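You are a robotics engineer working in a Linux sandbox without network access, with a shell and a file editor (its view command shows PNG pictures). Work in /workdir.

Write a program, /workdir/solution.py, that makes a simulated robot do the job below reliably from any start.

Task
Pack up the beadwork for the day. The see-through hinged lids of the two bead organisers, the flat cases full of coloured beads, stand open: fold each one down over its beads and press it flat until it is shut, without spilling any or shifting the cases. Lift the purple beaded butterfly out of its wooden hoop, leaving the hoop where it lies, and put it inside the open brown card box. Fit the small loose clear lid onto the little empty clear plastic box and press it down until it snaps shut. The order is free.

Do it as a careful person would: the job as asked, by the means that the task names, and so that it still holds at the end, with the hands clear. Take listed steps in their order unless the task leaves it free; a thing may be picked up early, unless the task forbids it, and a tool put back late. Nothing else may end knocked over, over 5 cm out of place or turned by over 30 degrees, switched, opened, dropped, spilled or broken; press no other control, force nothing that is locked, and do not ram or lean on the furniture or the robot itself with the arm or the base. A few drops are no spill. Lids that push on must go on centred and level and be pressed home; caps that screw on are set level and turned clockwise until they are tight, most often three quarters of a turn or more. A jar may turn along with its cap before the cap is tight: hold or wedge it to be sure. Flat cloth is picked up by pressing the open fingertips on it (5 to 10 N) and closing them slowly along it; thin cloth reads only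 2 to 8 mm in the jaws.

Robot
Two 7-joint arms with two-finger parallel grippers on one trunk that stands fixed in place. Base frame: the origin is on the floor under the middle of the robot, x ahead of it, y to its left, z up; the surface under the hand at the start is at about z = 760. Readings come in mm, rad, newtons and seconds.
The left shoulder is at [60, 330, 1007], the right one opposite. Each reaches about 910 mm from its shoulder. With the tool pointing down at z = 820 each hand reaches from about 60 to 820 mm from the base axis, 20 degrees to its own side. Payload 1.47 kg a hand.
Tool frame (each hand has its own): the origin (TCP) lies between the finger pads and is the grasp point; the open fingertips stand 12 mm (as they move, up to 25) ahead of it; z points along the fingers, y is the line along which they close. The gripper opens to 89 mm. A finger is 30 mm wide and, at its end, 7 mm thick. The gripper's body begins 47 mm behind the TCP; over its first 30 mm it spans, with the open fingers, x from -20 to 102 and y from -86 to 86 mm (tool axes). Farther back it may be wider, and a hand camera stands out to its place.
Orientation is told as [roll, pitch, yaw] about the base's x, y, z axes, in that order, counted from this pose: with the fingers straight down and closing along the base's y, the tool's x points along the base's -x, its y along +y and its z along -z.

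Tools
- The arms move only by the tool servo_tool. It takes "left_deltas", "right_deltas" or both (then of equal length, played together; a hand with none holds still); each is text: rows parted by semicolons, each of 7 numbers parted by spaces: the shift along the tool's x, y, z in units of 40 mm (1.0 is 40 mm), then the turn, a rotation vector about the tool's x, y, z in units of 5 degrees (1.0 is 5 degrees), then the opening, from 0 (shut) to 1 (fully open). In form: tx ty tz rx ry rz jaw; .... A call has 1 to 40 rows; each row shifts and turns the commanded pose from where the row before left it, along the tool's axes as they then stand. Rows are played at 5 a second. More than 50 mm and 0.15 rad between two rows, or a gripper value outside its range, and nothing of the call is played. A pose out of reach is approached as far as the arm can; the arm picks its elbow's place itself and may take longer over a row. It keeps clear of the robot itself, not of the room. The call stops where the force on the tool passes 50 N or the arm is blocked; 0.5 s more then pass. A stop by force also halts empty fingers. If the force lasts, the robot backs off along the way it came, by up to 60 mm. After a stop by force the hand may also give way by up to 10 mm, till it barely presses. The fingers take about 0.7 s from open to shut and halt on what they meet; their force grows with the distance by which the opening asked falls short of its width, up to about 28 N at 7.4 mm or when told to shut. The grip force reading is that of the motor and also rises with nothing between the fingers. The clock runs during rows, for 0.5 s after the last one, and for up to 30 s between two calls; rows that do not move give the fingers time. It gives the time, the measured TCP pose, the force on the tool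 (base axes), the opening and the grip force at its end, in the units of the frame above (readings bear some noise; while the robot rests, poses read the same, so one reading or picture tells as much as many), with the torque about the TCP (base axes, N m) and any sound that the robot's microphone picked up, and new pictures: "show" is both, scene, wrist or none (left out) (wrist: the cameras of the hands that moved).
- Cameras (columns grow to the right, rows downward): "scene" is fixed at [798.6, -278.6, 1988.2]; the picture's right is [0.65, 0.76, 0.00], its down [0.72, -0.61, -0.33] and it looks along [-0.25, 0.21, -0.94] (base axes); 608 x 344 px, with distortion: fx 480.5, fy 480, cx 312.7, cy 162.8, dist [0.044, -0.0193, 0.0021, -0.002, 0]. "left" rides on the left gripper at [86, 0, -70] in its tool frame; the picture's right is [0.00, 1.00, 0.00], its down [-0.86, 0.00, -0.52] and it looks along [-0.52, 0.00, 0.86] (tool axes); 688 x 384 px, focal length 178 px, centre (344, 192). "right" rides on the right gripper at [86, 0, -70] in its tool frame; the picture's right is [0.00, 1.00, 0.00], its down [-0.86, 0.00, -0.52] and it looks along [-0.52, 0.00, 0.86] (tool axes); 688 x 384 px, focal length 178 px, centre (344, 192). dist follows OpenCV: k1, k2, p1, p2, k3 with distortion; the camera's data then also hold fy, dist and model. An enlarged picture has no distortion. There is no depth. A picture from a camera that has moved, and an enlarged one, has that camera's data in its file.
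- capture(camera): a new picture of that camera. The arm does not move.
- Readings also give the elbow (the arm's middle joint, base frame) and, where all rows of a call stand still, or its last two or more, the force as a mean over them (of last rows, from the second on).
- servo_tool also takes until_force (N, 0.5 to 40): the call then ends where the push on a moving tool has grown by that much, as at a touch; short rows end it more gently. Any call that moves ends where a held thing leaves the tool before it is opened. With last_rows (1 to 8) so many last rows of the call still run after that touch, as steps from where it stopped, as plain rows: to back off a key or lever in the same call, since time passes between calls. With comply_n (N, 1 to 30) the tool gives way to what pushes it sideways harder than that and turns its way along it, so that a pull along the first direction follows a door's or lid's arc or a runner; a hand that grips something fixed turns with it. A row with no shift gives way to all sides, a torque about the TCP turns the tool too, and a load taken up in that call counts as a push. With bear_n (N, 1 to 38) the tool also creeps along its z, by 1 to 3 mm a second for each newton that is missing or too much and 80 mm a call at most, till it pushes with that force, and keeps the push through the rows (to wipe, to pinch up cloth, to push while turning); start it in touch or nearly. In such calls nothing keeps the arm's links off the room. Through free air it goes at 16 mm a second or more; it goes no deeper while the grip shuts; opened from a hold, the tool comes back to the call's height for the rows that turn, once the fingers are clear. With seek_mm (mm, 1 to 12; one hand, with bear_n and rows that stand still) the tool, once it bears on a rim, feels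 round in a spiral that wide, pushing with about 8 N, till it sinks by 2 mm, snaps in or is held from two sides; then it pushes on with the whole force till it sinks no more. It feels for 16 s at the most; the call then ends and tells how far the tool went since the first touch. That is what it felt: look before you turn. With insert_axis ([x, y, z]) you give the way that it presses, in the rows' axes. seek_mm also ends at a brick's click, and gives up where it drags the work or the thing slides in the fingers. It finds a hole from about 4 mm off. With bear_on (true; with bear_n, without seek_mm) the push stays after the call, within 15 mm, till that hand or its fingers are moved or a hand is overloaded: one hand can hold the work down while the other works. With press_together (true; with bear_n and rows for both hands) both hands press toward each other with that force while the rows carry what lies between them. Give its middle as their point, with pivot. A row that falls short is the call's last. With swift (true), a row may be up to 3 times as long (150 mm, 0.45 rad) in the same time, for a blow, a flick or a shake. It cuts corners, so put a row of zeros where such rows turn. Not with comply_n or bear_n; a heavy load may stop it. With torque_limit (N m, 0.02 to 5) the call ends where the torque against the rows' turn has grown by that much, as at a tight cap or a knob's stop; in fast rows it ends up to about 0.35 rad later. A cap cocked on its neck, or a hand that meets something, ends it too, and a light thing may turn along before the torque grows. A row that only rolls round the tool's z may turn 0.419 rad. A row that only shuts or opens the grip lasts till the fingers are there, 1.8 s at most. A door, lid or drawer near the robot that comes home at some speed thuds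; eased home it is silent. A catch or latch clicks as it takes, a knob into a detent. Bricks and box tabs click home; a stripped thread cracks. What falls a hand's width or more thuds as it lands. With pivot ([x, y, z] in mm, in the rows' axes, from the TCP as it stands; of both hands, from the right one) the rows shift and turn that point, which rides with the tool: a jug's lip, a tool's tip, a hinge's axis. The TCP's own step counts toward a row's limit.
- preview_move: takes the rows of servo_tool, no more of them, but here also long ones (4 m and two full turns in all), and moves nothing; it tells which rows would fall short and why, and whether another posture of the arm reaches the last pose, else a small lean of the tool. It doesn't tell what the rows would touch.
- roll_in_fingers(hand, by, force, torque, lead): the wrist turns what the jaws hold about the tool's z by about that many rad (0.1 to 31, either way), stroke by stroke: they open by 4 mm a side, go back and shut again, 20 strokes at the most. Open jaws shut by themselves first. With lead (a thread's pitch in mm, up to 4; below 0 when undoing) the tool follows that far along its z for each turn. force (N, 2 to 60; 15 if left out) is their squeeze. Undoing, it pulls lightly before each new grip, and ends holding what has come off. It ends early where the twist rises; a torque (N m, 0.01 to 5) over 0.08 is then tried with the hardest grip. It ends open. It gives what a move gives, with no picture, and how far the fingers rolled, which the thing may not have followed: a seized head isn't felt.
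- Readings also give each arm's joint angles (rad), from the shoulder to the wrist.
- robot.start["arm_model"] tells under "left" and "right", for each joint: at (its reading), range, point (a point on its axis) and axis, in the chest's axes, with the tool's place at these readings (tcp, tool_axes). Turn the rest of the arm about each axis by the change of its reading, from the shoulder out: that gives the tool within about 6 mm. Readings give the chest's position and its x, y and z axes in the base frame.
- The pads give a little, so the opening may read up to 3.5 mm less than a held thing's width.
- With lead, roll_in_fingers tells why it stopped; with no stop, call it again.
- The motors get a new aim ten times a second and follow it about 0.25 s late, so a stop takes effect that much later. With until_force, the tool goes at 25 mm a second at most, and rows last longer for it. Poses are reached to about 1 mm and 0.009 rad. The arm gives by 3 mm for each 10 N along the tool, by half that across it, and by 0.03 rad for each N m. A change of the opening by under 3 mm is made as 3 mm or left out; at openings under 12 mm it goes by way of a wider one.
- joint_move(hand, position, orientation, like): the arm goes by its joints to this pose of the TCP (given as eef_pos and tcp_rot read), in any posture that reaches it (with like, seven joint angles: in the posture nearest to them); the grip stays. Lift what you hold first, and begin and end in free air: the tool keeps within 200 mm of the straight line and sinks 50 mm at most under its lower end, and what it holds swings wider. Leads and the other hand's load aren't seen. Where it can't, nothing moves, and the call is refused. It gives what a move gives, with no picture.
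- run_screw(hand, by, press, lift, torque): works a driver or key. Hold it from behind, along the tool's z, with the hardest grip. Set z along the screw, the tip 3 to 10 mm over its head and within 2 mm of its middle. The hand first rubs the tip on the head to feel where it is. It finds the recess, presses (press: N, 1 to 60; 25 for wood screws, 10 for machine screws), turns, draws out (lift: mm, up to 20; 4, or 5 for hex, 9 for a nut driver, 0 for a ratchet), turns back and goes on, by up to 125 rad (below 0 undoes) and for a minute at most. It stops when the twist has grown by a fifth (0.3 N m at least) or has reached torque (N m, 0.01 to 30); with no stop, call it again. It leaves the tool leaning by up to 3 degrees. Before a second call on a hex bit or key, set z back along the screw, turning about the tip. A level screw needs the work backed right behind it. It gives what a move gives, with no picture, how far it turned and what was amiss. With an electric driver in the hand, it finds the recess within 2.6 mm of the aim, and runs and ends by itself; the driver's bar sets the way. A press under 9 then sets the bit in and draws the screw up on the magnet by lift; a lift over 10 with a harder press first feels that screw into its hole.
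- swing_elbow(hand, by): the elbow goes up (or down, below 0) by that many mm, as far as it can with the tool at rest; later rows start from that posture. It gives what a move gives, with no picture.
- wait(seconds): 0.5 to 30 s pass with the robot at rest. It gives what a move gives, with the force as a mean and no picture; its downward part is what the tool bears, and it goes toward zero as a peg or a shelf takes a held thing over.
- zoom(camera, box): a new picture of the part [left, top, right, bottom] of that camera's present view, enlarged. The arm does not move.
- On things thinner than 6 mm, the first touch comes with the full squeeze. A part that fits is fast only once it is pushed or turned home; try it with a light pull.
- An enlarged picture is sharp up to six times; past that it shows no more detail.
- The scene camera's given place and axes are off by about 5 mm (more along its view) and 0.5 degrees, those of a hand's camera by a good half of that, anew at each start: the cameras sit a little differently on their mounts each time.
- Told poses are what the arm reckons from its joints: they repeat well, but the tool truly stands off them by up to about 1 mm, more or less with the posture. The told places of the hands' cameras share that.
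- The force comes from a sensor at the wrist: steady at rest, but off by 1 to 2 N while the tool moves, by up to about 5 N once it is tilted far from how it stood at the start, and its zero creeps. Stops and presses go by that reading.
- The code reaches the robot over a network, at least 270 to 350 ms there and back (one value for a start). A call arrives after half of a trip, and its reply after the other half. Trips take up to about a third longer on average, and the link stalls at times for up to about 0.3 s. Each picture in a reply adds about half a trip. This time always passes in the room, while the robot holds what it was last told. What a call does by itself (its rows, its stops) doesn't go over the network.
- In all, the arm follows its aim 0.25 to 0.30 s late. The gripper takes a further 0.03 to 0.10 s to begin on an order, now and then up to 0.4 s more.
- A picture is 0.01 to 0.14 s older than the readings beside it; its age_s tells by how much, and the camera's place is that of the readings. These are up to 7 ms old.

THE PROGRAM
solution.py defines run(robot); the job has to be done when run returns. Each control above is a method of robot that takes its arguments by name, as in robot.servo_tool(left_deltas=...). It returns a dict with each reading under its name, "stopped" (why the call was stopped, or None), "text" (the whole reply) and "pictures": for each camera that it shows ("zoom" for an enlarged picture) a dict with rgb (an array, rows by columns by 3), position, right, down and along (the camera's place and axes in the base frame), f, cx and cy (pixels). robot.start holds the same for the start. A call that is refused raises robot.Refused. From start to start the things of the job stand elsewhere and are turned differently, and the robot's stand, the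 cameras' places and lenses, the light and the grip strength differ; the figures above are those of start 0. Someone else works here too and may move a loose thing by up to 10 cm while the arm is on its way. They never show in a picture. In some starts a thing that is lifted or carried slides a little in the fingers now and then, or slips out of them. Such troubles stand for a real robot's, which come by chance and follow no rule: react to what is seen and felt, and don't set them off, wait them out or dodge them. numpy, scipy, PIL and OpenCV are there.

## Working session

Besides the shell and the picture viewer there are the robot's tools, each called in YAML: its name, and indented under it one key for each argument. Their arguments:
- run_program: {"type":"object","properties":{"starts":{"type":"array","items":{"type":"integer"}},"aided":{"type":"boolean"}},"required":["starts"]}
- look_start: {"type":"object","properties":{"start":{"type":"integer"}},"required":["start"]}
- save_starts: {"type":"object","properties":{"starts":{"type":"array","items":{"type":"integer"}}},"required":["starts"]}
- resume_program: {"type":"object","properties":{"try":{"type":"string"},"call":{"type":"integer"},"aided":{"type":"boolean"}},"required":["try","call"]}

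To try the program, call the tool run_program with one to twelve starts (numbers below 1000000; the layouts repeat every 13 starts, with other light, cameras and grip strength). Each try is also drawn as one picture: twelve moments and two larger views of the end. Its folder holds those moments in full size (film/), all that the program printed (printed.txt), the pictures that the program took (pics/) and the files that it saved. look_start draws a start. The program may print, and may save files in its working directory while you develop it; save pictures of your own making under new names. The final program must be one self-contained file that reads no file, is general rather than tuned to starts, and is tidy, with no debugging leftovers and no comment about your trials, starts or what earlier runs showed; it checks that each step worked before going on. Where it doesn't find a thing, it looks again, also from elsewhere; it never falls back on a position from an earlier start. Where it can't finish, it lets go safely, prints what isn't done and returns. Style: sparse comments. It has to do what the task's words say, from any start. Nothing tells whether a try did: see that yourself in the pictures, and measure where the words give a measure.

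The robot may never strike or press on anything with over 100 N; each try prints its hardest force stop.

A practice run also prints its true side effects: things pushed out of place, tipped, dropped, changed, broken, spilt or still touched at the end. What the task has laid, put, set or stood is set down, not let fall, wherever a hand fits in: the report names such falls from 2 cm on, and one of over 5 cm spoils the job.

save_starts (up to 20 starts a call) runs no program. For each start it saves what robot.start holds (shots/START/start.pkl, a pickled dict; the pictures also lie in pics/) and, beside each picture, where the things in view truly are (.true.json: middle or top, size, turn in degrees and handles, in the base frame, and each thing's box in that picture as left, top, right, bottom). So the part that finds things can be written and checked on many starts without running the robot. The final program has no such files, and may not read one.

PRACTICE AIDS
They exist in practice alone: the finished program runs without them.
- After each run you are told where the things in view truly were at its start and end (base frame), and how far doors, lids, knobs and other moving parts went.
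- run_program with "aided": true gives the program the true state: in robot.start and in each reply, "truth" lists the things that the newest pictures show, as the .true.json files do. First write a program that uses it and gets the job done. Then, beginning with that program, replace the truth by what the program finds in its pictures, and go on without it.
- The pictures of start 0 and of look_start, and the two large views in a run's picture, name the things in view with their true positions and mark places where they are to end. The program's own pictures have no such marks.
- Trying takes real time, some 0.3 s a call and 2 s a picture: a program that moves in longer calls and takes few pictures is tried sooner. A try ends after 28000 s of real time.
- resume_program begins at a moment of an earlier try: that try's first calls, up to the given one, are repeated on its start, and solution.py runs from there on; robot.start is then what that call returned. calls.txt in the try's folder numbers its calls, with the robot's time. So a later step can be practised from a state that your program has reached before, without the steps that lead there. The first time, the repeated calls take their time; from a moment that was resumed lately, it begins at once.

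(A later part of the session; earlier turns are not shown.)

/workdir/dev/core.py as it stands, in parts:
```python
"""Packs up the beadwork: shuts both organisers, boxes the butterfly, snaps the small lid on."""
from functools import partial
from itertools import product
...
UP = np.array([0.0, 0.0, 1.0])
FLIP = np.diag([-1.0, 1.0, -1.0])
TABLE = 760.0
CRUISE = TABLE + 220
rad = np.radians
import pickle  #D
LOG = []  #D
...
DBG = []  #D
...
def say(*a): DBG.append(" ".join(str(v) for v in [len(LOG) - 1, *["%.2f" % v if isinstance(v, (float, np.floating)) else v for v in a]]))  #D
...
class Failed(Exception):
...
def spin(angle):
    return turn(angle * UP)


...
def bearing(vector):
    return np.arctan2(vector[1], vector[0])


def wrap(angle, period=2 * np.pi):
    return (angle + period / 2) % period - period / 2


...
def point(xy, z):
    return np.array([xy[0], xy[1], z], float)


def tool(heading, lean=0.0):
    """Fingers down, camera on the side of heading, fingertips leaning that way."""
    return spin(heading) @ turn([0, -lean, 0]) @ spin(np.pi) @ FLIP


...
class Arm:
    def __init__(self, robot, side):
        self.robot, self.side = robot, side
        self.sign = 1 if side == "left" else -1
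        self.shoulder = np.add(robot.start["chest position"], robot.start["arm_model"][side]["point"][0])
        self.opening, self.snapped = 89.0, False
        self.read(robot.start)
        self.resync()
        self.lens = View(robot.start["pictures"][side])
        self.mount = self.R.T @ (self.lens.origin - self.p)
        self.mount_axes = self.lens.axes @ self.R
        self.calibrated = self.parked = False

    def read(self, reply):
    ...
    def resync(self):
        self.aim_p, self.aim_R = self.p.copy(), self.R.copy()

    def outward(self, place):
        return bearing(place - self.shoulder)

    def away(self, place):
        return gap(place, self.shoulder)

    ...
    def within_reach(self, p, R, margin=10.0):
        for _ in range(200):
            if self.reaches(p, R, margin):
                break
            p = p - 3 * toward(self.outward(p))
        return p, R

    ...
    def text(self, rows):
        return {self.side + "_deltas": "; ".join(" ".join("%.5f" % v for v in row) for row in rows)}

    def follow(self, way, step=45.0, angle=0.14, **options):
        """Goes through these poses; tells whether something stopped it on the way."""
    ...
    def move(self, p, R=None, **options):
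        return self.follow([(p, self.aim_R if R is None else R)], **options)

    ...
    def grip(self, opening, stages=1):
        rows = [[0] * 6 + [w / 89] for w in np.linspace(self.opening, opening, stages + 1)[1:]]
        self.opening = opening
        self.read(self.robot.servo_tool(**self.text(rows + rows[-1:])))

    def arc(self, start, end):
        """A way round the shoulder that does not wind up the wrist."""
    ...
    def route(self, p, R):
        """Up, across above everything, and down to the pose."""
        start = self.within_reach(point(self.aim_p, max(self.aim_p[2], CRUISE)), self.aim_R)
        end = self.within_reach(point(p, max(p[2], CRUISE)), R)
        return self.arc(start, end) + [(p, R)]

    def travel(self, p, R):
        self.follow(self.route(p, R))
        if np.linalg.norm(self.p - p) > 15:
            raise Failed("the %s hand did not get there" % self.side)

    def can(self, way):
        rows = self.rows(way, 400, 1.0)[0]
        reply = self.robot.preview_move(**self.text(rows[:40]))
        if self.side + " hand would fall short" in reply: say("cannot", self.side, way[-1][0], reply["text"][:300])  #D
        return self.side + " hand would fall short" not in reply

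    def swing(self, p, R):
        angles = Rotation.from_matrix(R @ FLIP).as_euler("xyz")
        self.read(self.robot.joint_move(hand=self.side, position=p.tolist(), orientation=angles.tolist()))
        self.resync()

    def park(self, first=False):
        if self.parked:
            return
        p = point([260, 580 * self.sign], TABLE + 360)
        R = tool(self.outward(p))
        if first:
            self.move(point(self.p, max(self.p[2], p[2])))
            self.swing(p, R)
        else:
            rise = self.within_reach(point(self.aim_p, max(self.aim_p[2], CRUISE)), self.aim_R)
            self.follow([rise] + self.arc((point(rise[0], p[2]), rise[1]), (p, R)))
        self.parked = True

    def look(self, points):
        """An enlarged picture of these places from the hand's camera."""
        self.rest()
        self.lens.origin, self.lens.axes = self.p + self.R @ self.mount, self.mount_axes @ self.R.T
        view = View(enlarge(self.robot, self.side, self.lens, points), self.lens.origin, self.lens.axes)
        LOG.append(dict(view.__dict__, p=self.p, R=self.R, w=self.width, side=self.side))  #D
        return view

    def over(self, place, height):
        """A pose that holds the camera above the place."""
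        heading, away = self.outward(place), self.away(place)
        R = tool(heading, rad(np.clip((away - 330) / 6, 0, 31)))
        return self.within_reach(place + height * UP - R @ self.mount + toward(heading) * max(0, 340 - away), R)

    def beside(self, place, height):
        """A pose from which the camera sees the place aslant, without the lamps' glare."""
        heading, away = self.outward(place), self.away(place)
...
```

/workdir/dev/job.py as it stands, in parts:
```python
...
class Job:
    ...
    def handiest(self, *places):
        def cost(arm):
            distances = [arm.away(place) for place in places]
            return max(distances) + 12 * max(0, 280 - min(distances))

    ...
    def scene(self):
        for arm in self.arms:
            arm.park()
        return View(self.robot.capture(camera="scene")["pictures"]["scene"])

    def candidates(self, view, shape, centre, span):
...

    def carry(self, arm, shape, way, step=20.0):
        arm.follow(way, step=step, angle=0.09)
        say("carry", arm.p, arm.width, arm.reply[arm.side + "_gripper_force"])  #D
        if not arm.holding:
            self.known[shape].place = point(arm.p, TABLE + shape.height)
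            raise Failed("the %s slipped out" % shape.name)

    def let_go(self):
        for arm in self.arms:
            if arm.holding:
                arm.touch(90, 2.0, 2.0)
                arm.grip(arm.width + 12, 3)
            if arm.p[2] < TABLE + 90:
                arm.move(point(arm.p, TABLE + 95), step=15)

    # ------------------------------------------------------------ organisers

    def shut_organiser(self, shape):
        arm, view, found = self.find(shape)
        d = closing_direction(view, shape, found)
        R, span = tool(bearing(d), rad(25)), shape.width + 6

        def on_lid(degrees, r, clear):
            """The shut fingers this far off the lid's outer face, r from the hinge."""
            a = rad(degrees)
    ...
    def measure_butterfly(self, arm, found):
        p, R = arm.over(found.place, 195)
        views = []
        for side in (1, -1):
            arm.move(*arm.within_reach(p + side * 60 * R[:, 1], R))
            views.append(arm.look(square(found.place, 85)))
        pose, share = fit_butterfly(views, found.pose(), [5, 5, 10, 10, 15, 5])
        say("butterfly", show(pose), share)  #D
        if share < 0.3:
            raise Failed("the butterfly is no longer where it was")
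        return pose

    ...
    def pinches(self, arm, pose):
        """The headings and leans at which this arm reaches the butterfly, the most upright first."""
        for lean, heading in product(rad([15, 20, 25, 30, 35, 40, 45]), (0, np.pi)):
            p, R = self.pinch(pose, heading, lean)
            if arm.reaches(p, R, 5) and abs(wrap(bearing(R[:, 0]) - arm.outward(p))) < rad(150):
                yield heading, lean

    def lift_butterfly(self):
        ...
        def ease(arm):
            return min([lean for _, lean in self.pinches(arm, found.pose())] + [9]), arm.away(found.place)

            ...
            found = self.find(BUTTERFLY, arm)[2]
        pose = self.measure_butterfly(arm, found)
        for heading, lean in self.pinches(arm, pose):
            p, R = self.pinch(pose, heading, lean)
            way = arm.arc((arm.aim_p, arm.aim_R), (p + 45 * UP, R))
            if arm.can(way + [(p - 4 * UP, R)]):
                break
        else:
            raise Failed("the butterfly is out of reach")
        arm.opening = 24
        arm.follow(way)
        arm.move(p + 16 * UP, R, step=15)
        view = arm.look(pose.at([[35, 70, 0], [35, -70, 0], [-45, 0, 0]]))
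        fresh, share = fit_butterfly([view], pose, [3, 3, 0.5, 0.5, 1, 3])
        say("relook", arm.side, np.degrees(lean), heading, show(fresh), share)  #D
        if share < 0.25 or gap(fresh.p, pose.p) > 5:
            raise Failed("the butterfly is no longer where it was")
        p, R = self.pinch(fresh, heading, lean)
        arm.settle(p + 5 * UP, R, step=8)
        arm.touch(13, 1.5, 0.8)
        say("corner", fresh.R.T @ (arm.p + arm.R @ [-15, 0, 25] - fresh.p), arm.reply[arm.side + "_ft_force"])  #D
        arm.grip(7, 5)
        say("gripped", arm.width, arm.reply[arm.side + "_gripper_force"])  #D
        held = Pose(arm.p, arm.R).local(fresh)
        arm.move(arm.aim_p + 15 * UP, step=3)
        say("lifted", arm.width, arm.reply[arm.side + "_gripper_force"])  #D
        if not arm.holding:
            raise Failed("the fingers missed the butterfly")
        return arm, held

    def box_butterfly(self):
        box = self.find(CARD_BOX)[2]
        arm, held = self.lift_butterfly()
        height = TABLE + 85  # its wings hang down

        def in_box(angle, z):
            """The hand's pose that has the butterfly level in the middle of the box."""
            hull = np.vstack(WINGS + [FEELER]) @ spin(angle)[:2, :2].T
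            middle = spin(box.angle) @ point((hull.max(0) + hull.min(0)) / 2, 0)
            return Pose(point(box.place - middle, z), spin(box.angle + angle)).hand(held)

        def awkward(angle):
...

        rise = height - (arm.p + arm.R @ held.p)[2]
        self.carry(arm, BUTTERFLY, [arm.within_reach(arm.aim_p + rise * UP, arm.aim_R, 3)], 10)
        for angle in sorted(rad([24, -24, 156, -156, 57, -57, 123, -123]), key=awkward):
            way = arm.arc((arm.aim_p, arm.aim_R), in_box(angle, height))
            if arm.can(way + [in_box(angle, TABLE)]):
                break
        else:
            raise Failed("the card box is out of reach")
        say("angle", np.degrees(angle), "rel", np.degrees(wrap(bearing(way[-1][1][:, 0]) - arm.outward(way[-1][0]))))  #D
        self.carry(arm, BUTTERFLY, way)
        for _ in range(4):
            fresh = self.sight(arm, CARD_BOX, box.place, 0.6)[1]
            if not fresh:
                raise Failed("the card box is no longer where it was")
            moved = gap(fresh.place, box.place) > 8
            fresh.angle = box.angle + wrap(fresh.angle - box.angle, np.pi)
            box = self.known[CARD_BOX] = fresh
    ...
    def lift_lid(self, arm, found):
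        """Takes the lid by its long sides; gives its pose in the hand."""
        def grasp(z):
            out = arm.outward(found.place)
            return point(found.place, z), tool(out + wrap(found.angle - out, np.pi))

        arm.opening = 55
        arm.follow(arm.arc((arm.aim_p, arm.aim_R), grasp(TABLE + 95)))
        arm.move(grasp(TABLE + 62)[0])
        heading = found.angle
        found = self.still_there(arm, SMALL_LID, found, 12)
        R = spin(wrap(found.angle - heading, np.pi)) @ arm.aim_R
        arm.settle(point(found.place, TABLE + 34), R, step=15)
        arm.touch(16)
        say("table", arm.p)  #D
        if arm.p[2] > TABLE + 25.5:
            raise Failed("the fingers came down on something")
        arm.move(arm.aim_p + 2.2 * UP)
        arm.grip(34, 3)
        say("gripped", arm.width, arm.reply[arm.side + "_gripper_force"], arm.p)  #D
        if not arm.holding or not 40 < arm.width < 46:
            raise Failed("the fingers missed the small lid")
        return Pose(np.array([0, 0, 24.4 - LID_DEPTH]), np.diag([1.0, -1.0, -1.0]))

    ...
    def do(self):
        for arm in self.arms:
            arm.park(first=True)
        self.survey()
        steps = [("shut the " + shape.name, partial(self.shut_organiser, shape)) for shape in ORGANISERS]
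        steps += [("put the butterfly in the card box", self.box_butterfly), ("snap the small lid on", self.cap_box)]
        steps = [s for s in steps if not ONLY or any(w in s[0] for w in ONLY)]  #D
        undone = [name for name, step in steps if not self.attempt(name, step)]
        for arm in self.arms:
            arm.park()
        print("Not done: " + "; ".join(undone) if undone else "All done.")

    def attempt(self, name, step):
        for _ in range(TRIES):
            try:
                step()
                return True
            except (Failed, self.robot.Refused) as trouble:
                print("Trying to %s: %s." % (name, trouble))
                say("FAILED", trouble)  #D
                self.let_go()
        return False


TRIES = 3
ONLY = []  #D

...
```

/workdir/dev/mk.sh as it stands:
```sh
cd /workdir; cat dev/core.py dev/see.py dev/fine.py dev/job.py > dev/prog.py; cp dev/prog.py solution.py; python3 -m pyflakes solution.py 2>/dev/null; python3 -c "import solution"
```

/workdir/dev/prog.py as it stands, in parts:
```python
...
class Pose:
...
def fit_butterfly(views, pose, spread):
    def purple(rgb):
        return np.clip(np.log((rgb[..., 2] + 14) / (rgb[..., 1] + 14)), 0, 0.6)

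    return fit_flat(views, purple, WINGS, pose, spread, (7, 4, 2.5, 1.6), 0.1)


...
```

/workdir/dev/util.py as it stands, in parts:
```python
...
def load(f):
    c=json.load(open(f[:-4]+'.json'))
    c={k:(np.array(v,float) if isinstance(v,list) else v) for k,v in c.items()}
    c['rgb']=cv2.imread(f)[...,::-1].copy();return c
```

run_program:
  starts: [3,5]

```text
start 3: the program ran to its end; ended at 468 s after 248 calls; force stops 0; side effects: none; picture: runs/026_start3/film.png
truly, at the start (base frame, mm): cut bead organiser lid middle [709.0, -163.0, 831.0], turned to 91.0 degrees (shut 0.0, open 180.0); seed bead organiser lid middle [676.0, 139.0, 846.0], turned to 91.0 degrees (shut 0.0, open 180.0); beaded felt butterfly middle [828.0, -35.0, 777.0], turned -90.0 degrees; brown gift box top [408.0, 25.0, 761.0], turned 169.0 degrees; small findings box middle [288.0, -244.0, 769.0], turned 39.0 degrees; small findings box lid middle [480.0, -210.0, 763.0], turned -90.0 degrees; brown gift box middle [408.0, 25.0, 777.0], turned 169.0 degrees; tailor's chalk middle [612.0, -344.0, 763.0], turned -55.0 degrees
truly, at the end (base frame, mm): cut bead organiser lid middle [747.0, -123.0, 786.0], turned to -0.0 degrees (shut 0.0, open 180.0); seed bead organiser lid middle [729.0, 90.0, 786.0], turned to -0.0 degrees (shut 0.0, open 180.0); beaded felt butterfly middle [413.0, 25.0, 764.0], turned -108.0 degrees; brown gift box top [408.0, 26.0, 761.0], turned 169.0 degrees; small findings box middle [287.0, -242.0, 769.0], turned 39.0 degrees; order card middle [295.0, -675.0, 760.0], turned -93.0 degrees; brown gift box lid middle [420.0, -680.0, 767.0], turned -90.0 degrees; rubber stamp middle [305.0, -790.0, 799.0], turned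 -10.0 degrees; spray bottle middle [435.0, -797.0, 870.0], turned 0.0 degrees; lilac floss skein middle [356.0, 724.0, 768.0], turned -101.0 degrees
truly, parts that move: cut bead organiser lid turns from 0 (shut) to 180 (open) degrees: 91 at the start, -0 to 91 on the way, -0 at the end; seed bead organiser lid turns from 0 (shut) to 180 (open) degrees: 91 at the start, -0 to 91 on the way, -0 at the end; iron heat dial turns from 0 (shut) to 270 (open) degrees: 0 at the start, 0 to 0 on the way, 0 at the end; embroidery hoop thumbscrew turns from 0 (shut) to 1440 (open) degrees: -0 at the start, -0 to -0 on the way, 0 at the end; light box power button slides from 0 (shut) to 2 (open) mm: -0 at the start, -0 to -0 on the way, -0 at the end; small hoop thumbscrew turns from 0 (shut) to 1440 (open) degrees: 0 at the start, 0 to 0 on the way, 0 at the end
Trying to put the butterfly in the card box: the butterfly slipped out.
Trying to snap the small lid on: the small lid slipped out.
Trying to snap the small lid on: the small lid slipped out.
All done.

start 5: the program ran to its end; ended at 406 s after 197 calls; force stops 1, the hardest at 50 N; side effects: none; picture: runs/026_start5/film.png
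truly, at the start (base frame, mm): cut bead organiser lid middle [659.0, -113.0, 831.0], turned to 91.0 degrees (shut 0.0, open 180.0); seed bead organiser lid middle [626.0, 189.0, 846.0], turned to 91.0 degrees (shut 0.0, open 180.0); beaded felt butterfly middle [778.0, 15.0, 777.0], turned -90.0 degrees; brown gift box top [288.0, -65.0, 761.0], turned 66.0 degrees; small findings box middle [378.0, 173.0, 769.0], turned 138.0 degrees; spray bottle trigger middle [348.0, -747.0, 935.0], turned to -0.0 degrees (shut 0.0, open 20.0); spray bottle middle [385.0, -747.0, 870.0], turned 0.0 degrees; brown gift box lid middle [370.0, -630.0, 767.0], turned -90.0 degrees; iron heat dial middle [665.0, -670.0, 844.0], turned to 0.0 degrees (shut 0.0, open 270.0); rubber stamp middle [255.0, -740.0, 799.0], turned -10.0 degrees; iron middle [650.0, -670.0, 841.0], turned 0.0 degrees; ink pad lid middle [323.0, -832.0, 762.0], turned to 180.0 degrees (shut 0.0, open 180.0); order card middle [245.0, -625.0, 760.0], turned -93.0 degrees; silicone iron rest middle [650.0, -670.0, 762.0], turned -90.0 degrees; hand vacuum middle [614.0, -832.0, 836.0], turned 0.0 degrees; ink pad middle [249.0, -832.0, 766.0], turned -90.0 degrees
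truly, at the end (base frame, mm): cut bead organiser lid middle [697.0, -73.0, 786.0], turned to -0.0 degrees (shut 0.0, open 180.0); seed bead organiser lid middle [678.0, 140.0, 786.0], turned to -0.0 degrees (shut 0.0, open 180.0); beaded felt butterfly middle [275.0, -63.0, 764.0], turned -162.0 degrees; brown gift box top [288.0, -65.0, 761.0], turned 66.0 degrees; small findings box middle [378.0, 173.0, 769.0], turned 138.0 degrees; small findings box lid middle [460.0, 96.0, 765.0], turned -51.0 degrees; seed bead organiser middle [679.0, 140.0, 775.0], turned 47.0 degrees; black felt sheet middle [674.0, 52.0, 764.0], turned -90.0 degrees; brown gift box middle [288.0, -65.0, 777.0], turned 66.0 degrees; grid mat middle [708.0, 50.0, 761.0], turned -90.0 degrees; cut bead organiser middle [698.0, -72.0, 775.0], turned 137.0 degrees; lilac floss skein middle [306.0, 774.0, 768.0], turned -101.0 degrees; embroidery hoop inner ring middle [771.0, 31.0, 769.0], turned -93.0 degrees; embroidery hoop outer ring middle [777.0, 31.0, 769.0], turned -93.0 degrees; coral floss skein middle [495.0, 512.0, 767.0], turned -92.0 degrees; purple felt offcut middle [766.0, 125.0, 765.0], turned -90.0 degrees
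truly, parts that move: cut bead organiser lid turns from 0 (shut) to 180 (open) degrees: 91 at the start, -0 to 91 on the way, -0 at the end; seed bead organiser lid turns from 0 (shut) to 180 (open) degrees: 91 at the start, -0 to 91 on the way, -0 at the end; spray bottle trigger turns from 0 (shut) to 20 (open) degrees: -0 at the start, -0 to -0 on the way, -0 at the end; iron heat dial turns from 0 (shut) to 270 (open) degrees: 0 at the start, 0 to 0 on the way, 0 at the end; ink pad lid turns from 0 (shut) to 180 (open) degrees: 180 at the start, 180 to 180 on the way, 180 at the end; bead spinner power button slides from 0 (shut) to 2 (open) mm: -0 at the start, -0 to -0 on the way, -0 at the end; embroidery hoop thumbscrew turns from 0 (shut) to 1440 (open) degrees: -0 at the start, -0 to -0 on the way, 0 at the end; light box power button slides from 0 (shut) to 2 (open) mm: -0 at the start, -0 to -0 on the way, -0 at the end
Trying to snap the small lid on: the small box is no longer where it was.
Trying to snap the small lid on: the left hand did not get there.
Trying to snap the small lid on: the left hand did not get there.
Not done: snap the small lid on
```

```bash
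cd /workdir && cut -c1-200 runs/026_start3/dbg.txt | sed -n '26,120p'
```

```text
9 sight butterfly [833.3 -31.4 776. ] 340.94 1.62
10 sight butterfly [833.8 -32.1 776. ] 340.90 1.64
12 butterfly [833.6 -31.7 777.6  -1.5  -9.  -18.5] 0.61
13 relook left 35.00 0 [833.8 -31.8 778.1  -0.5  -8.7 -19. ] 0.47
13 corner [ 5.9 -0.4 -0.2] [0.0, -0.1, 1.0]
13 gripped 9.40 11.30
13 lifted 9.40 6.30
13 carry [833.8 -31.5 874.2] 9.40 6.10
13 angle 156.00 rel 5.08
13 STOP left stopped in row 20 (left hand): the held thing left the tool; the commanded pose is now the measured one [465.8  20.9 875.9] []
13 carry [465.8  20.9 875.9] 6.10 0.20
13 FAILED the butterfly slipped out
14 sight card box [408.2  24.  795. ] 168.70 1.01
15 sight butterfly [487.7  35.3 776. ] 158.74 0.47
16 sight butterfly [517.7  21.8 776. ] 333.16 1.45
17 sight butterfly [516.1  20.8 776. ] 332.98 1.62
19 butterfly [517.4  20.8 784.6  -5.5  20.9 -28.6] 0.65
20 relook left 15.00 0 [518.8  20.  784.6  -5.7  20.7 -29.2] 0.61
20 corner [ 4.1 -0.1  0.8] [0.4, -0.7, 0.4]
20 gripped 10.40 11.70
20 lifted 9.40 8.70
20 carry [538.7  11.8 867.9] 9.40 5.40
20 angle 156.00 rel 5.16
20 carry [426.8  21.5 874.1] 9.40 5.70
21 sight card box [408.9  23.7 795. ] 168.59 0.54
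21 carry [427.9  20.8 874.1] 9.40 5.20
21 set down [417.8  26.8 767.6] True
22 sight butterfly [418.6  25.9 776. ] 323.77 1.71
24 butterfly [418.1  26.5 763.8   1.3  -1.  -36.7] 0.70
25 sight small box [ 287.5 -244.7  777.6] 39.34 1.45
25 genuine small box [ 287.5 -244.   777.6   -0.     0.    39.2] 1.00 opacity 0.67
26 sight small lid [ 479.5 -210.1  765. ] 90.00 1.29
26 genuine small lid [ 479.8 -210.5  765.    -0.     0.    90. ] 1.00 opacity 0.42
27 sight small lid [ 479.6 -210.9  765. ] 90.16 1.09
27 genuine small lid [ 479.6 -210.7  765.     0.     0.    90. ] 1.00 opacity 0.31
27 table [ 479.5 -211.2  782.5]
27 gripped 43.20 26.30 [ 479.6 -211.2  784.1]
27 carry [ 479.6 -210.6  827.9] 43.20 26.60
27 STOP left stopped in row 7 (left hand): the held thing left the tool; the commanded pose is now the measured one [ 403.1 -217.2  827.9] []
27 carry [ 403.1 -217.2  827.9] 32.40 0.10
27 FAILED the small lid slipped out
28 sight small box [ 287.6 -244.7  777.6] 39.44 1.46
28 genuine small box [ 287.4 -244.2  777.6   -0.    -0.    39.2] 1.00 opacity 0.69
29 sight small lid [ 422.3 -219.4  765. ] 71.94 1.23
29 genuine small lid [ 422.4 -219.6  765.    -0.     0.    72. ] 1.00 opacity 0.36
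30 sight small lid [ 422.5 -219.8  765. ] 71.70 1.15
30 genuine small lid [ 422.3 -220.   765.     0.     0.    72. ] 1.00 opacity 0.27
30 table [ 422.  -220.   782.2]
30 gripped 43.20 26.30 [ 422.  -220.   784.2]
30 carry [ 422.1 -220.   828.2] 43.20 27.00
30 STOP left stopped in row 5 (left hand): the held thing left the tool; the commanded pose is now the measured one [ 380.6 -219.7  828.4] []
30 carry [ 380.6 -219.7  828.4] 33.80 0.10
30 FAILED the small lid slipped out
31 sight small box [ 287.6 -244.8  777.6] 39.36 1.46
31 genuine small box [ 287.4 -244.2  777.6   -0.    -0.    39.2] 1.00 opacity 0.69
32 sight small lid [ 404.2 -221.4  765. ] 69.31 1.17
32 genuine small lid [ 404.2 -221.5  765.    -0.     0.    69.2] 1.00 opacity 0.32
33 sight small lid [ 404.6 -221.9  765. ] 69.24 1.13
33 genuine small lid [ 404.3 -222.   765.     0.     0.    69.2] 0.96 opacity 0.25
33 table [ 404.3 -222.1  782.1]
33 gripped 43.20 26.00 [ 404.3 -222.5  784.2]
33 carry [ 404.3 -222.3  828.5] 43.20 26.20
33 carry [ 321.2 -216.4  828.9] 43.20 25.90
34 sight small box [ 287.6 -244.5  777.6] 39.39 1.44
34 genuine small box [ 287.7 -243.8  777.6    0.     0.    39.3] 1.00 opacity 0.66
35 lid in hand [ -1.6   0.1  19.4 180.   -0.    0.1] 1.00
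35 carry [ 286.9 -250.8  814. ] 43.20 25.40
35 hook -0.44 seated -2.91 [ 285.9 -242.4  799.1] [0.0, -0.5, 1.6]
35 heard snap
35 pressed -4.01 [0.0, -0.7, 2.0]
```

```bash
cd /workdir && cat > dev/jt.py <<'E'
import sys,pickle,glob,numpy as np
np.set_printoptions(precision=2,suppress=True,linewidth=200)
J=pickle.load(open(glob.glob(f'/workdir/runs/{sys.argv[1]}*/joints.pkl')[0],'rb'))
last={}
for i,side,p,R,q,t,w,f in J:
    s=1 if side=='left' else -1
    v=p-247*R[:,2]-np.array([60,330*s,1007]);nat=-s*np.arctan2(v[1],v[0])
    if side in last and np.abs(q-last[side]).max()<float(sys.argv[2]): continue
    last[side]=q
    print(i,side[0],'%.0f'%t,p.round().astype(int),'r%.0f'%np.hypot(*v[:2]),'nat %.2f'%nat,q)
E
python3 dev/jt.py 026_start5 0.45
```

```text
-1 l 0 [ 421  191 1074] r387 nat 0.37 [ 1.31 -0.46 -0.74  2.04 -0.3   1.46 -2.49]
-1 r 0 [ 442 -677 1022] r516 nat -0.74 [-0.53  0.13 -0.23  1.73  0.03  1.29  2.38]
-1 l 5 [ 260  580 1120] r320 nat -0.90 [-1.04 -0.52  0.1   2.08  0.05  1.58 -0.06]
-1 r 9 [ 260 -580 1119] r321 nat -0.90 [ 0.69 -1.09 -0.75  2.   -0.72  1.98  0.85]
-1 r 15 [ 582 -421  980] r530 nat -0.17 [ 1.85 -0.91 -1.51  1.7  -0.91  1.54  0.59]
0 r 23 [ 629 -111 1008] r482 nat 0.37 [ 2.24 -0.9  -1.48  1.91 -1.27  1.01  0.75]
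1 r 29 [ 623 -154  979] r501 nat 0.20 [ 2.16 -1.11 -1.44  1.87 -1.14  1.11  0.11]
2 r 43 [704 -67 919] r603 nat 0.32 [ 2.61 -1.21 -1.68  1.47 -1.24  1.07  0.1 ]
3 r 79 [ 262 -582 1118] r323 nat -0.90 [ 0.7  -1.1  -0.76  2.   -0.73  1.98  0.85]
3 l 83 [580 419 981] r527 nat -0.17 [-0.61  0.2   0.48  1.77 -0.1   1.19  0.07]
4 l 89 [ 606  158 1013] r444 nat 0.30 [-0.37 -0.02  0.67  2.15  0.04  0.47 -0.03]
5 l 94 [576 232 981] r441 nat 0.06 [-0.41 -0.05  0.52  2.17  0.45  0.7  -0.94]
6 l 106 [658 155 891] r532 nat 0.19 [-0.21  0.41  0.5   1.93  0.07  0.46 -0.6 ]
7 l 143 [ 258  577 1122] r316 nat -0.90 [-0.96 -0.53  0.04  2.08  0.02  1.58 -0.02]
7 r 149 [ 240 -135 1050] r251 nat 0.82 [ 1.6  -0.95 -0.48  2.44 -0.41  1.53  0.46]
8 r 156 [ 261 -583 1118] r323 nat -0.90 [ 0.73 -1.12 -0.75  1.99 -0.74  2.01  0.87]
8 l 162 [ 759   28 1004] r634 nat 0.41 [ 0.07  0.71  0.53  1.21 -0.48  0.77  0.24]
12 l 181 [792  16 813] r701 nat 0.41 [ 0.22  1.18  0.41  0.84 -0.51  0.8   0.28]
12 l 204 [280 -81 870] r411 nat 1.01 [-0.5   0.2   1.54  2.42 -0.14  0.5  -0.43]
13 l 222 [281 -82 795] r412 nat 1.01 [ 0.06  0.35  0.92  2.44 -0.46  0.3  -0.21]
13 l 229 [ 262  -20 1012] r315 nat 1.04 [-1.36  0.65  2.51  2.49 -0.54  0.88  0.41]
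14 l 233 [202 -49 878] r320 nat 1.26 [-1.3   0.32  2.46  2.7  -0.63  0.4   0.64]
16 l 243 [386 164 928] r368 nat 0.47 [-1.65  0.52  2.2   2.44 -0.47  1.08  0.39]
17 l 249 [ 261  579 1121] r320 nat -0.89 [-2.53  1.02  2.39  2.01 -0.67  1.93  0.79]
17 r 254 [ 436 -170  915] r409 nat 0.40 [ 1.92 -0.8  -1.31  2.29 -0.82  1.25  0.64]
18 r 259 [ 431 -162  854] r407 nat 0.42 [ 2.05 -1.04 -1.45  2.34 -1.1   1.29 -0.36]
19 r 284 [417 119 828] r573 nat 0.90 [ 3.06 -1.33 -1.6   1.68 -1.34  1.52 -0.76]
25 r 393 [ 460   94 1060] r569 nat 0.81 [ 3.07 -0.82 -1.63  1.32 -0.83  1.64 -0.97]
25 l 397 [386 196 988] r348 nat 0.34 [-1.65  0.78  2.23  2.37 -0.55  1.31  0.49]
25 l 405 [ 264  574 1135] r315 nat -0.85 [-2.44  1.04  2.42  1.97 -0.71  2.    0.85]
```

```bash
cd /workdir && cat dev/core.py > solution.py && cat >> solution.py <<'E'

def run(robot):
    np.set_printoptions(precision=2, suppress=True, linewidth=200)
    arms=[Arm(robot,'left'),Arm(robot,'right')]
    def rep(a,tag):
        v=a.p-247*a.R[:,2]-a.shoulder
        print(a.side[0],tag,a.p.round().astype(int),'nat %.2f'%(-a.sign*bearing(v)),a.joints,np.round(a.reply[a.side+'_elbow']).astype(int),DBG[-1][:150] if DBG else '');DBG.clear()
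    for a in arms:
        p=point([260,580*a.sign],TABLE+360);R=tool(a.outward(p))
        a.move(point(a.p,max(a.p[2],p[2])))
        a.read(robot.joint_move(hand=a.side,position=p.tolist(),orientation=Rotation.from_matrix(R@FLIP).as_euler('xyz').tolist(),like=[-2.9,0.7,2.3,2.05,-0.4,1.7,0.4] if a.side=='left' else [-2.4,0.9,1.7,2.0,-0.7,1.9,0.8]));a.resync();rep(a,'park')
    for a in arms:
        for x,y,z,h,l in [(580,420,980,0,0),(620,150,1010,0,31),(620,150,980,0.8,25),(800,0,980,0,25),(240,135,1050,0,0),(830,-30,980,0,35),(280,-80,900,0,24),(420,150,900,0,0),(380,-170,900,1.2,0),(330,330,900,-0.5,24),(430,110,900,-1.2,0)]:
            p=point([x,y*a.sign],z)
            try: a.travel(p,tool(a.outward(p)+h*a.sign,rad(l)))
            except Failed: pass
            rep(a,'')
        a.park();rep(a,'park')
E
```

```text
(no output)
```

run_program:
  starts: [5]
  aided: true

```text
start 5: the program ran to its end; ended at 108 s after 28 calls; force stops 0; side effects: none; picture: runs/027_start5/film.png
truly, at the start (base frame, mm): cut bead organiser lid middle [659.0, -113.0, 831.0], turned to 91.0 degrees (shut 0.0, open 180.0); seed bead organiser lid middle [626.0, 189.0, 846.0], turned to 91.0 degrees (shut 0.0, open 180.0); beaded felt butterfly middle [778.0, 15.0, 777.0], turned -90.0 degrees; brown gift box top [288.0, -65.0, 761.0], turned 66.0 degrees; small findings box middle [378.0, 173.0, 769.0], turned 138.0 degrees; spray bottle trigger middle [348.0, -747.0, 935.0], turned to -0.0 degrees (shut 0.0, open 20.0); spray bottle middle [385.0, -747.0, 870.0], turned 0.0 degrees; brown gift box lid middle [370.0, -630.0, 767.0], turned -90.0 degrees; iron heat dial middle [665.0, -670.0, 844.0], turned to 0.0 degrees (shut 0.0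, open 270.0); rubber stamp middle [255.0, -740.0, 799.0], turned -10.0 degrees; iron middle [650.0, -670.0, 841.0], turned 0.0 degrees; ink pad lid middle [323.0, -832.0, 762.0], turned to 180.0 degrees (shut 0.0, open 180.0); order card middle [245.0, -625.0, 760.0], turned -93.0 degrees; silicone iron rest middle [650.0, -670.0, 762.0], turned -90.0 degrees; hand vacuum middle [614.0, -832.0, 836.0], turned 0.0 degrees; ink pad middle [249.0, -832.0, 766.0], turned -90.0 degrees
truly, at the end (base frame, mm): cut bead organiser lid middle [659.0, -113.0, 831.0], turned to 91.0 degrees (shut 0.0, open 180.0); seed bead organiser lid middle [626.0, 189.0, 846.0], turned to 91.0 degrees (shut 0.0, open 180.0); beaded felt butterfly middle [778.0, 15.0, 777.0], turned -90.0 degrees; brown gift box top [288.0, -65.0, 761.0], turned 66.0 degrees; small findings box middle [378.0, 173.0, 769.0], turned 138.0 degrees; spray bottle trigger middle [348.0, -747.0, 935.0], turned to -0.0 degrees (shut 0.0, open 20.0); spray bottle middle [385.0, -747.0, 870.0], turned 0.0 degrees; order card middle [245.0, -625.0, 760.0], turned -93.0 degrees; brown gift box lid middle [370.0, -630.0, 767.0], turned -90.0 degrees; rubber stamp middle [255.0, -740.0, 799.0], turned -10.0 degrees; lilac floss skein middle [306.0, 774.0, 768.0], turned -101.0 degrees; coral floss skein middle [495.0, 512.0, 767.0], turned -92.0 degrees; ink pad middle [249.0, -832.0, 766.0], turned -90.0 degrees; teal floss skein middle [519.0, 510.0, 767.0], turned -89.0 degrees; ink pad lid middle [323.0, -832.0, 762.0], turned to 180.0 degrees (shut 0.0, open 180.0)
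truly, parts that move: cut bead organiser lid turns from 0 (shut) to 180 (open) degrees: 91 at the start, 91 to 91 on the way, 91 at the end; seed bead organiser lid turns from 0 (shut) to 180 (open) degrees: 91 at the start, 91 to 91 on the way, 91 at the end; spray bottle trigger turns from 0 (shut) to 20 (open) degrees: -0 at the start, -0 to -0 on the way, -0 at the end; iron heat dial turns from 0 (shut) to 270 (open) degrees: 0 at the start, 0 to 0 on the way, 0 at the end; ink pad lid turns from 0 (shut) to 180 (open) degrees: 180 at the start, 180 to 180 on the way, 180 at the end; light box power button slides from 0 (shut) to 2 (open) mm: -0 at the start, -0 to -0 on the way, -0 at the end; bead spinner power button slides from 0 (shut) to 2 (open) mm: -0 at the start, -0 to -0 on the way, -0 at the end
273] 
l  [790   4 980] nat 0.42 [ 0.26  1.2   0.92  0.39 -0.91  1.25  0.16] [ 325  217 1082] -1 STOP left None [790.4   4.5 980.3] ['left hand out of reach, approached as far as the arm can: row 10 (row 10: the arm is stretched; short by 11.0 
l  [ 240  136 1049] nat 0.82 [-1.45  0.94  2.6   2.4  -0.43  1.59  0.52] [ 113  535 1216] 
l  [820 -24 980] nat 0.43 [ 0.27  1.21  0.77  0.46 -0.81  0.98  0.17] [ 328  219 1074] -1 STOP left None [819.7 -23.5 980.2] ['left hand out of reach, approached as far as the arm can: row 16 (row 16: the arm is stretched; short by 12.0 
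l  [280 -80 900] nat 1.08 [-1.    0.26  2.03  2.53 -0.58  0.37  0.43] [ 129  350 1296] 
l  [420 150 901] nat 0.46 [-1.33  0.48  1.87  2.36 -0.55  1.01  0.43] [ 138  437 1273] 
l  [ 380 -172  901] nat 1.00 [ 0.31  0.68  0.92  1.56 -0.57  1.19  1.54] [ 246  226 1215] 
l  [330 330 901] nat -0.26 [-0.17 -1.    0.02  3.09  0.41  0.76 -0.91] [-155  291 1209] 
l  [430 108 900] nat 0.54 [ 0.18 -0.04  0.35  2.29  0.02  0.9  -1.22] [  93  305 1302] 
l park [ 261  579 1122] nat -0.89 [-0.65 -0.52 -0.17  2.08 -0.08  1.58  0.1 ] [ -26  276 1287] 
r  [ 580 -419  978] nat -0.17 [-1.26  0.54  1.34  1.75 -0.54  1.3   0.38] [ 157 -467 1253] 
r  [ 619 -148 1010] nat 0.31 [-1.09  0.43  1.52  2.04 -0.76  0.63  0.52] [ 164 -415 1273] 
r  [ 618 -149  979] nat 0.46 [-0.5   0.37  1.05  1.83 -0.82  1.01  1.38] [ 196 -353 1271] 
r  [789  -3 978] nat 0.42 [ 0.25  1.21  0.95  0.4  -0.93  1.25  0.16] [ 325 -218 1082] -1 STOP right None [789.3  -2.7 977.7] ['right hand out of reach, approached as far as the arm can: row 10 (row 10: the arm is stretched; short by 10.
r  [ 240 -134 1049] nat 0.83 [-1.35  0.98  2.56  2.4  -0.48  1.63  0.59] [ 137 -537 1207] 
r  [820  25 977] nat 0.44 [ 0.27  1.22  0.76  0.45 -0.8   0.98  0.17] [ 328 -217 1072] -1 STOP right None [819.6  25.  976.8] ['right hand out of reach, approached as far as the arm can: row 16 (row 16: the arm is stretched; short by 12.
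r  [280  80 904] nat 1.08 [-1.    0.28  2.03  2.52 -0.62  0.39  0.46] [ 132 -354 1295] 
r  [ 420 -150  903] nat 0.46 [-1.33  0.5   1.88  2.36 -0.56  1.03  0.44] [ 139 -441 1272] 
r  [380 169 903] nat 1.00 [ 0.29  0.67  0.93  1.58 -0.56  1.19  1.54] [ 246 -230 1217] 
r  [ 330 -330  904] nat -0.26 [-0.19 -1.01  0.04  3.08  0.41  0.78 -0.92] [-156 -287 1207] 
r  [ 429 -110  903] nat 0.54 [ 0.18 -0.05  0.35  2.29  0.02  0.9  -1.22] [  90 -306 1302] 
r park [ 261 -580 1123] nat -0.89 [-0.64 -0.52 -0.17  2.06 -0.09  1.59  0.1 ] [ -26 -277 1287]
```

```bash
cd /workdir && python3 - <<'E'
s=open('dev/core.py').read()
a=s.index("    def travel(self, p, R):");b=s.index("    def look(self, points):")
s=s[:a]+'''    def can(self, way):
        rows = self.rows(way, 400, 1.0)[0]
        reply = self.robot.preview_move(**self.text(rows[:40]))
        if self.side + " hand would fall short" in reply: say("cannot", self.side, way[-1][0], reply["text"][:300])  #D
        return self.side + " hand would fall short" not in reply

    def posture(self, p, R):
        """Roughly the joint angles that reach the pose with the elbow up."""
        out = self.outward(p - 247 * R[:, 2])
        return [-self.sign * out, 0, 0, 2.0, 0, 1.2, self.sign * wrap(bearing(R[:, 0]) - out)]

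    def wound(self):
        return abs(self.joints[0] - self.posture(self.p, self.R)[0]) > 0.9 and abs(self.joints[1]) > 0.2

    def swing(self, p, R):
        """Goes by the joints to high above the pose, which unwinds the arm."""
        z = max(p[2], CRUISE + 60)
        self.move(*self.within_reach(point(self.aim_p, max(self.aim_p[2], z)), self.aim_R))
        p, R = self.within_reach(point(p, z), R, 25)
        angles = Rotation.from_matrix(R @ FLIP).as_euler("xyz")
        say("swing", self.side, self.p, self.joints, p)  #D
        with suppress(self.robot.Refused):
            self.read(self.robot.joint_move(hand=self.side, position=p.tolist(), orientation=angles.tolist(),
                                            like=[float(a) for a in self.posture(p, R)]))
        say("swung", self.p, self.joints)  #D
        self.resync()

    def travel(self, p, R, unwind=False):
        for unwind in (unwind or self.wound(), True):
            if unwind:
                self.swing(p, R)
            self.follow(self.route(p, R))
            if np.linalg.norm(self.p - p) < 15:
                return
        self.balks += 1
        raise Failed("the %s hand did not get there" % self.side)

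    def park(self, unwind=False):
        if not self.parked:
            p = point([260, 580 * self.sign], TABLE + 360)
            self.travel(p, tool(self.outward(p)), unwind)
            self.parked = True

'''+s[b:]
s=s.replace('from functools import partial','from contextlib import suppress\nfrom functools import partial')
s=s.replace("self.opening, self.snapped = 89.0, False","self.opening, self.snapped, self.balks, self.source = 89.0, False, 0, None")
s=s.replace("CRUISE = TABLE + 220\n","CRUISE = TABLE + 220\nTRIES = 8\n")
open('dev/core.py','w').write(s)

s=open('dev/job.py').read()
s=s.replace("return max(distances) + 12 * max(0, 280 - min(distances))","return max(distances) + 12 * max(0, 280 - min(distances)) + 150 * arm.balks")
a=s.index("    def carry(self, arm, shape, way");b=s.index("    # ------------------------------------------------------------ organisers")
s=s[:a]+'''    def carry(self, arm, shape, way, step=20.0):
        arm.follow(way, step=step, angle=0.09)
        say("carry", arm.p, arm.width, arm.reply[arm.side + "_gripper_force"])  #D
        if not arm.holding:
            self.known[shape].place = point(arm.p, TABLE + shape.height)
            raise Failed("the %s slipped out" % shape.name)
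        if np.linalg.norm(arm.p - way[-1][0]) > 7:
            arm.balks += 1
            raise Failed("the %s hand did not get there" % arm.side)

    def let_go(self):
        """Puts what a hand holds back where it came from, and draws the hands up."""
        for arm in self.arms:
            if arm.holding:
                p, R, lift = arm.source
                above = arm.within_reach(p + lift * UP, R, 3)
                rise = point(arm.aim_p, max(arm.aim_p[2], above[0][2])), arm.aim_R
                arm.follow([rise] + arm.arc(rise, above), step=20, angle=0.09)
                arm.follow([(p, R), (p - 40 * UP, R)], step=2, until_force=1.5)
                arm.grip(arm.width + 12, 3)
            if arm.p[2] < TABLE + 90:
                arm.move(point(arm.p, TABLE + 95), step=15)

'''+s[b:]
s=s.replace('''        arm.grip(7, 5)
''','''        arm.grip(7, 5)
        arm.source = arm.p, arm.R, 75
''')
s=s.replace('''        arm.grip(34, 3)
''','''        arm.grip(34, 3)
        arm.source = arm.p, arm.R, 44
''')
s=s.replace("height = TABLE + 85  # its wings hang down","height = TABLE + 90  # its wings hang down")
s=s.replace("arm.park(first=True)","arm.park(unwind=True)")
s=s.replace('''steps += [("put the butterfly in the card box", self.box_butterfly), ("snap the small lid on", self.cap_box)]''','''steps += [("snap the small lid on", self.cap_box), ("put the butterfly in the card box", self.box_butterfly)]''')
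s=s.replace('''        for _ in range(TRIES):
            try:''','''        for arm in self.arms:
            arm.balks = 0
        for _ in range(TRIES):
            try:''')
s=s.replace("TRIES = 3\n","")
s=s.replace('''        pose, share = fit_butterfly(views, found.pose(), [5, 5, 10, 10, 15, 5])
''','''        fits = (fit_butterfly(views, Pose(point(found.place, TABLE + z), spin(found.angle)), [5, 5, 10, 10, 15, 5])
                for z in (14, 32))
        pose, share = max(fits, key=lambda fit: fit[1])
''')
s=s.replace('''            return min([lean for _, lean in self.pinches(arm, found.pose())] + [9]), arm.away(found.place)''','''            leans = [lean for _, lean in self.pinches(arm, found.pose())]
            return min(leans + [9]) + 0.3 * arm.balks, arm.away(found.place)''')
s=s.replace('''        else:
            raise Failed("the butterfly is out of reach")''','''        else:
            arm.balks += 1
            raise Failed("the butterfly is out of reach")''')
s=s.replace('''        else:
            raise Failed("the card box is out of reach")''','''        else:
            arm.balks += 1
            raise Failed("the card box is out of reach")''')
open('dev/job.py','w').write(s)
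E
sh dev/mk.sh; grep -n "product(rad" dev/job.py
```

```text
209:        for lean, heading in product(rad([15, 20, 25, 30, 35, 40, 45]), (0, np.pi)):
```

```bash
cd /workdir && sed -i 's/product(rad(\[15, 20, 25, 30, 35, 40, 45\]), (0, np.pi))/product(rad(range(15, 60, 5)), (0, np.pi))/' dev/job.py && sh dev/mk.sh && python3 -c "
import numpy as np;print(np.radians(range(15,60,5)))"
```

```text
[0.26179939 0.34906585 0.43633231 0.52359878 0.61086524 0.6981317
 0.78539816 0.87266463 0.95993109]
```

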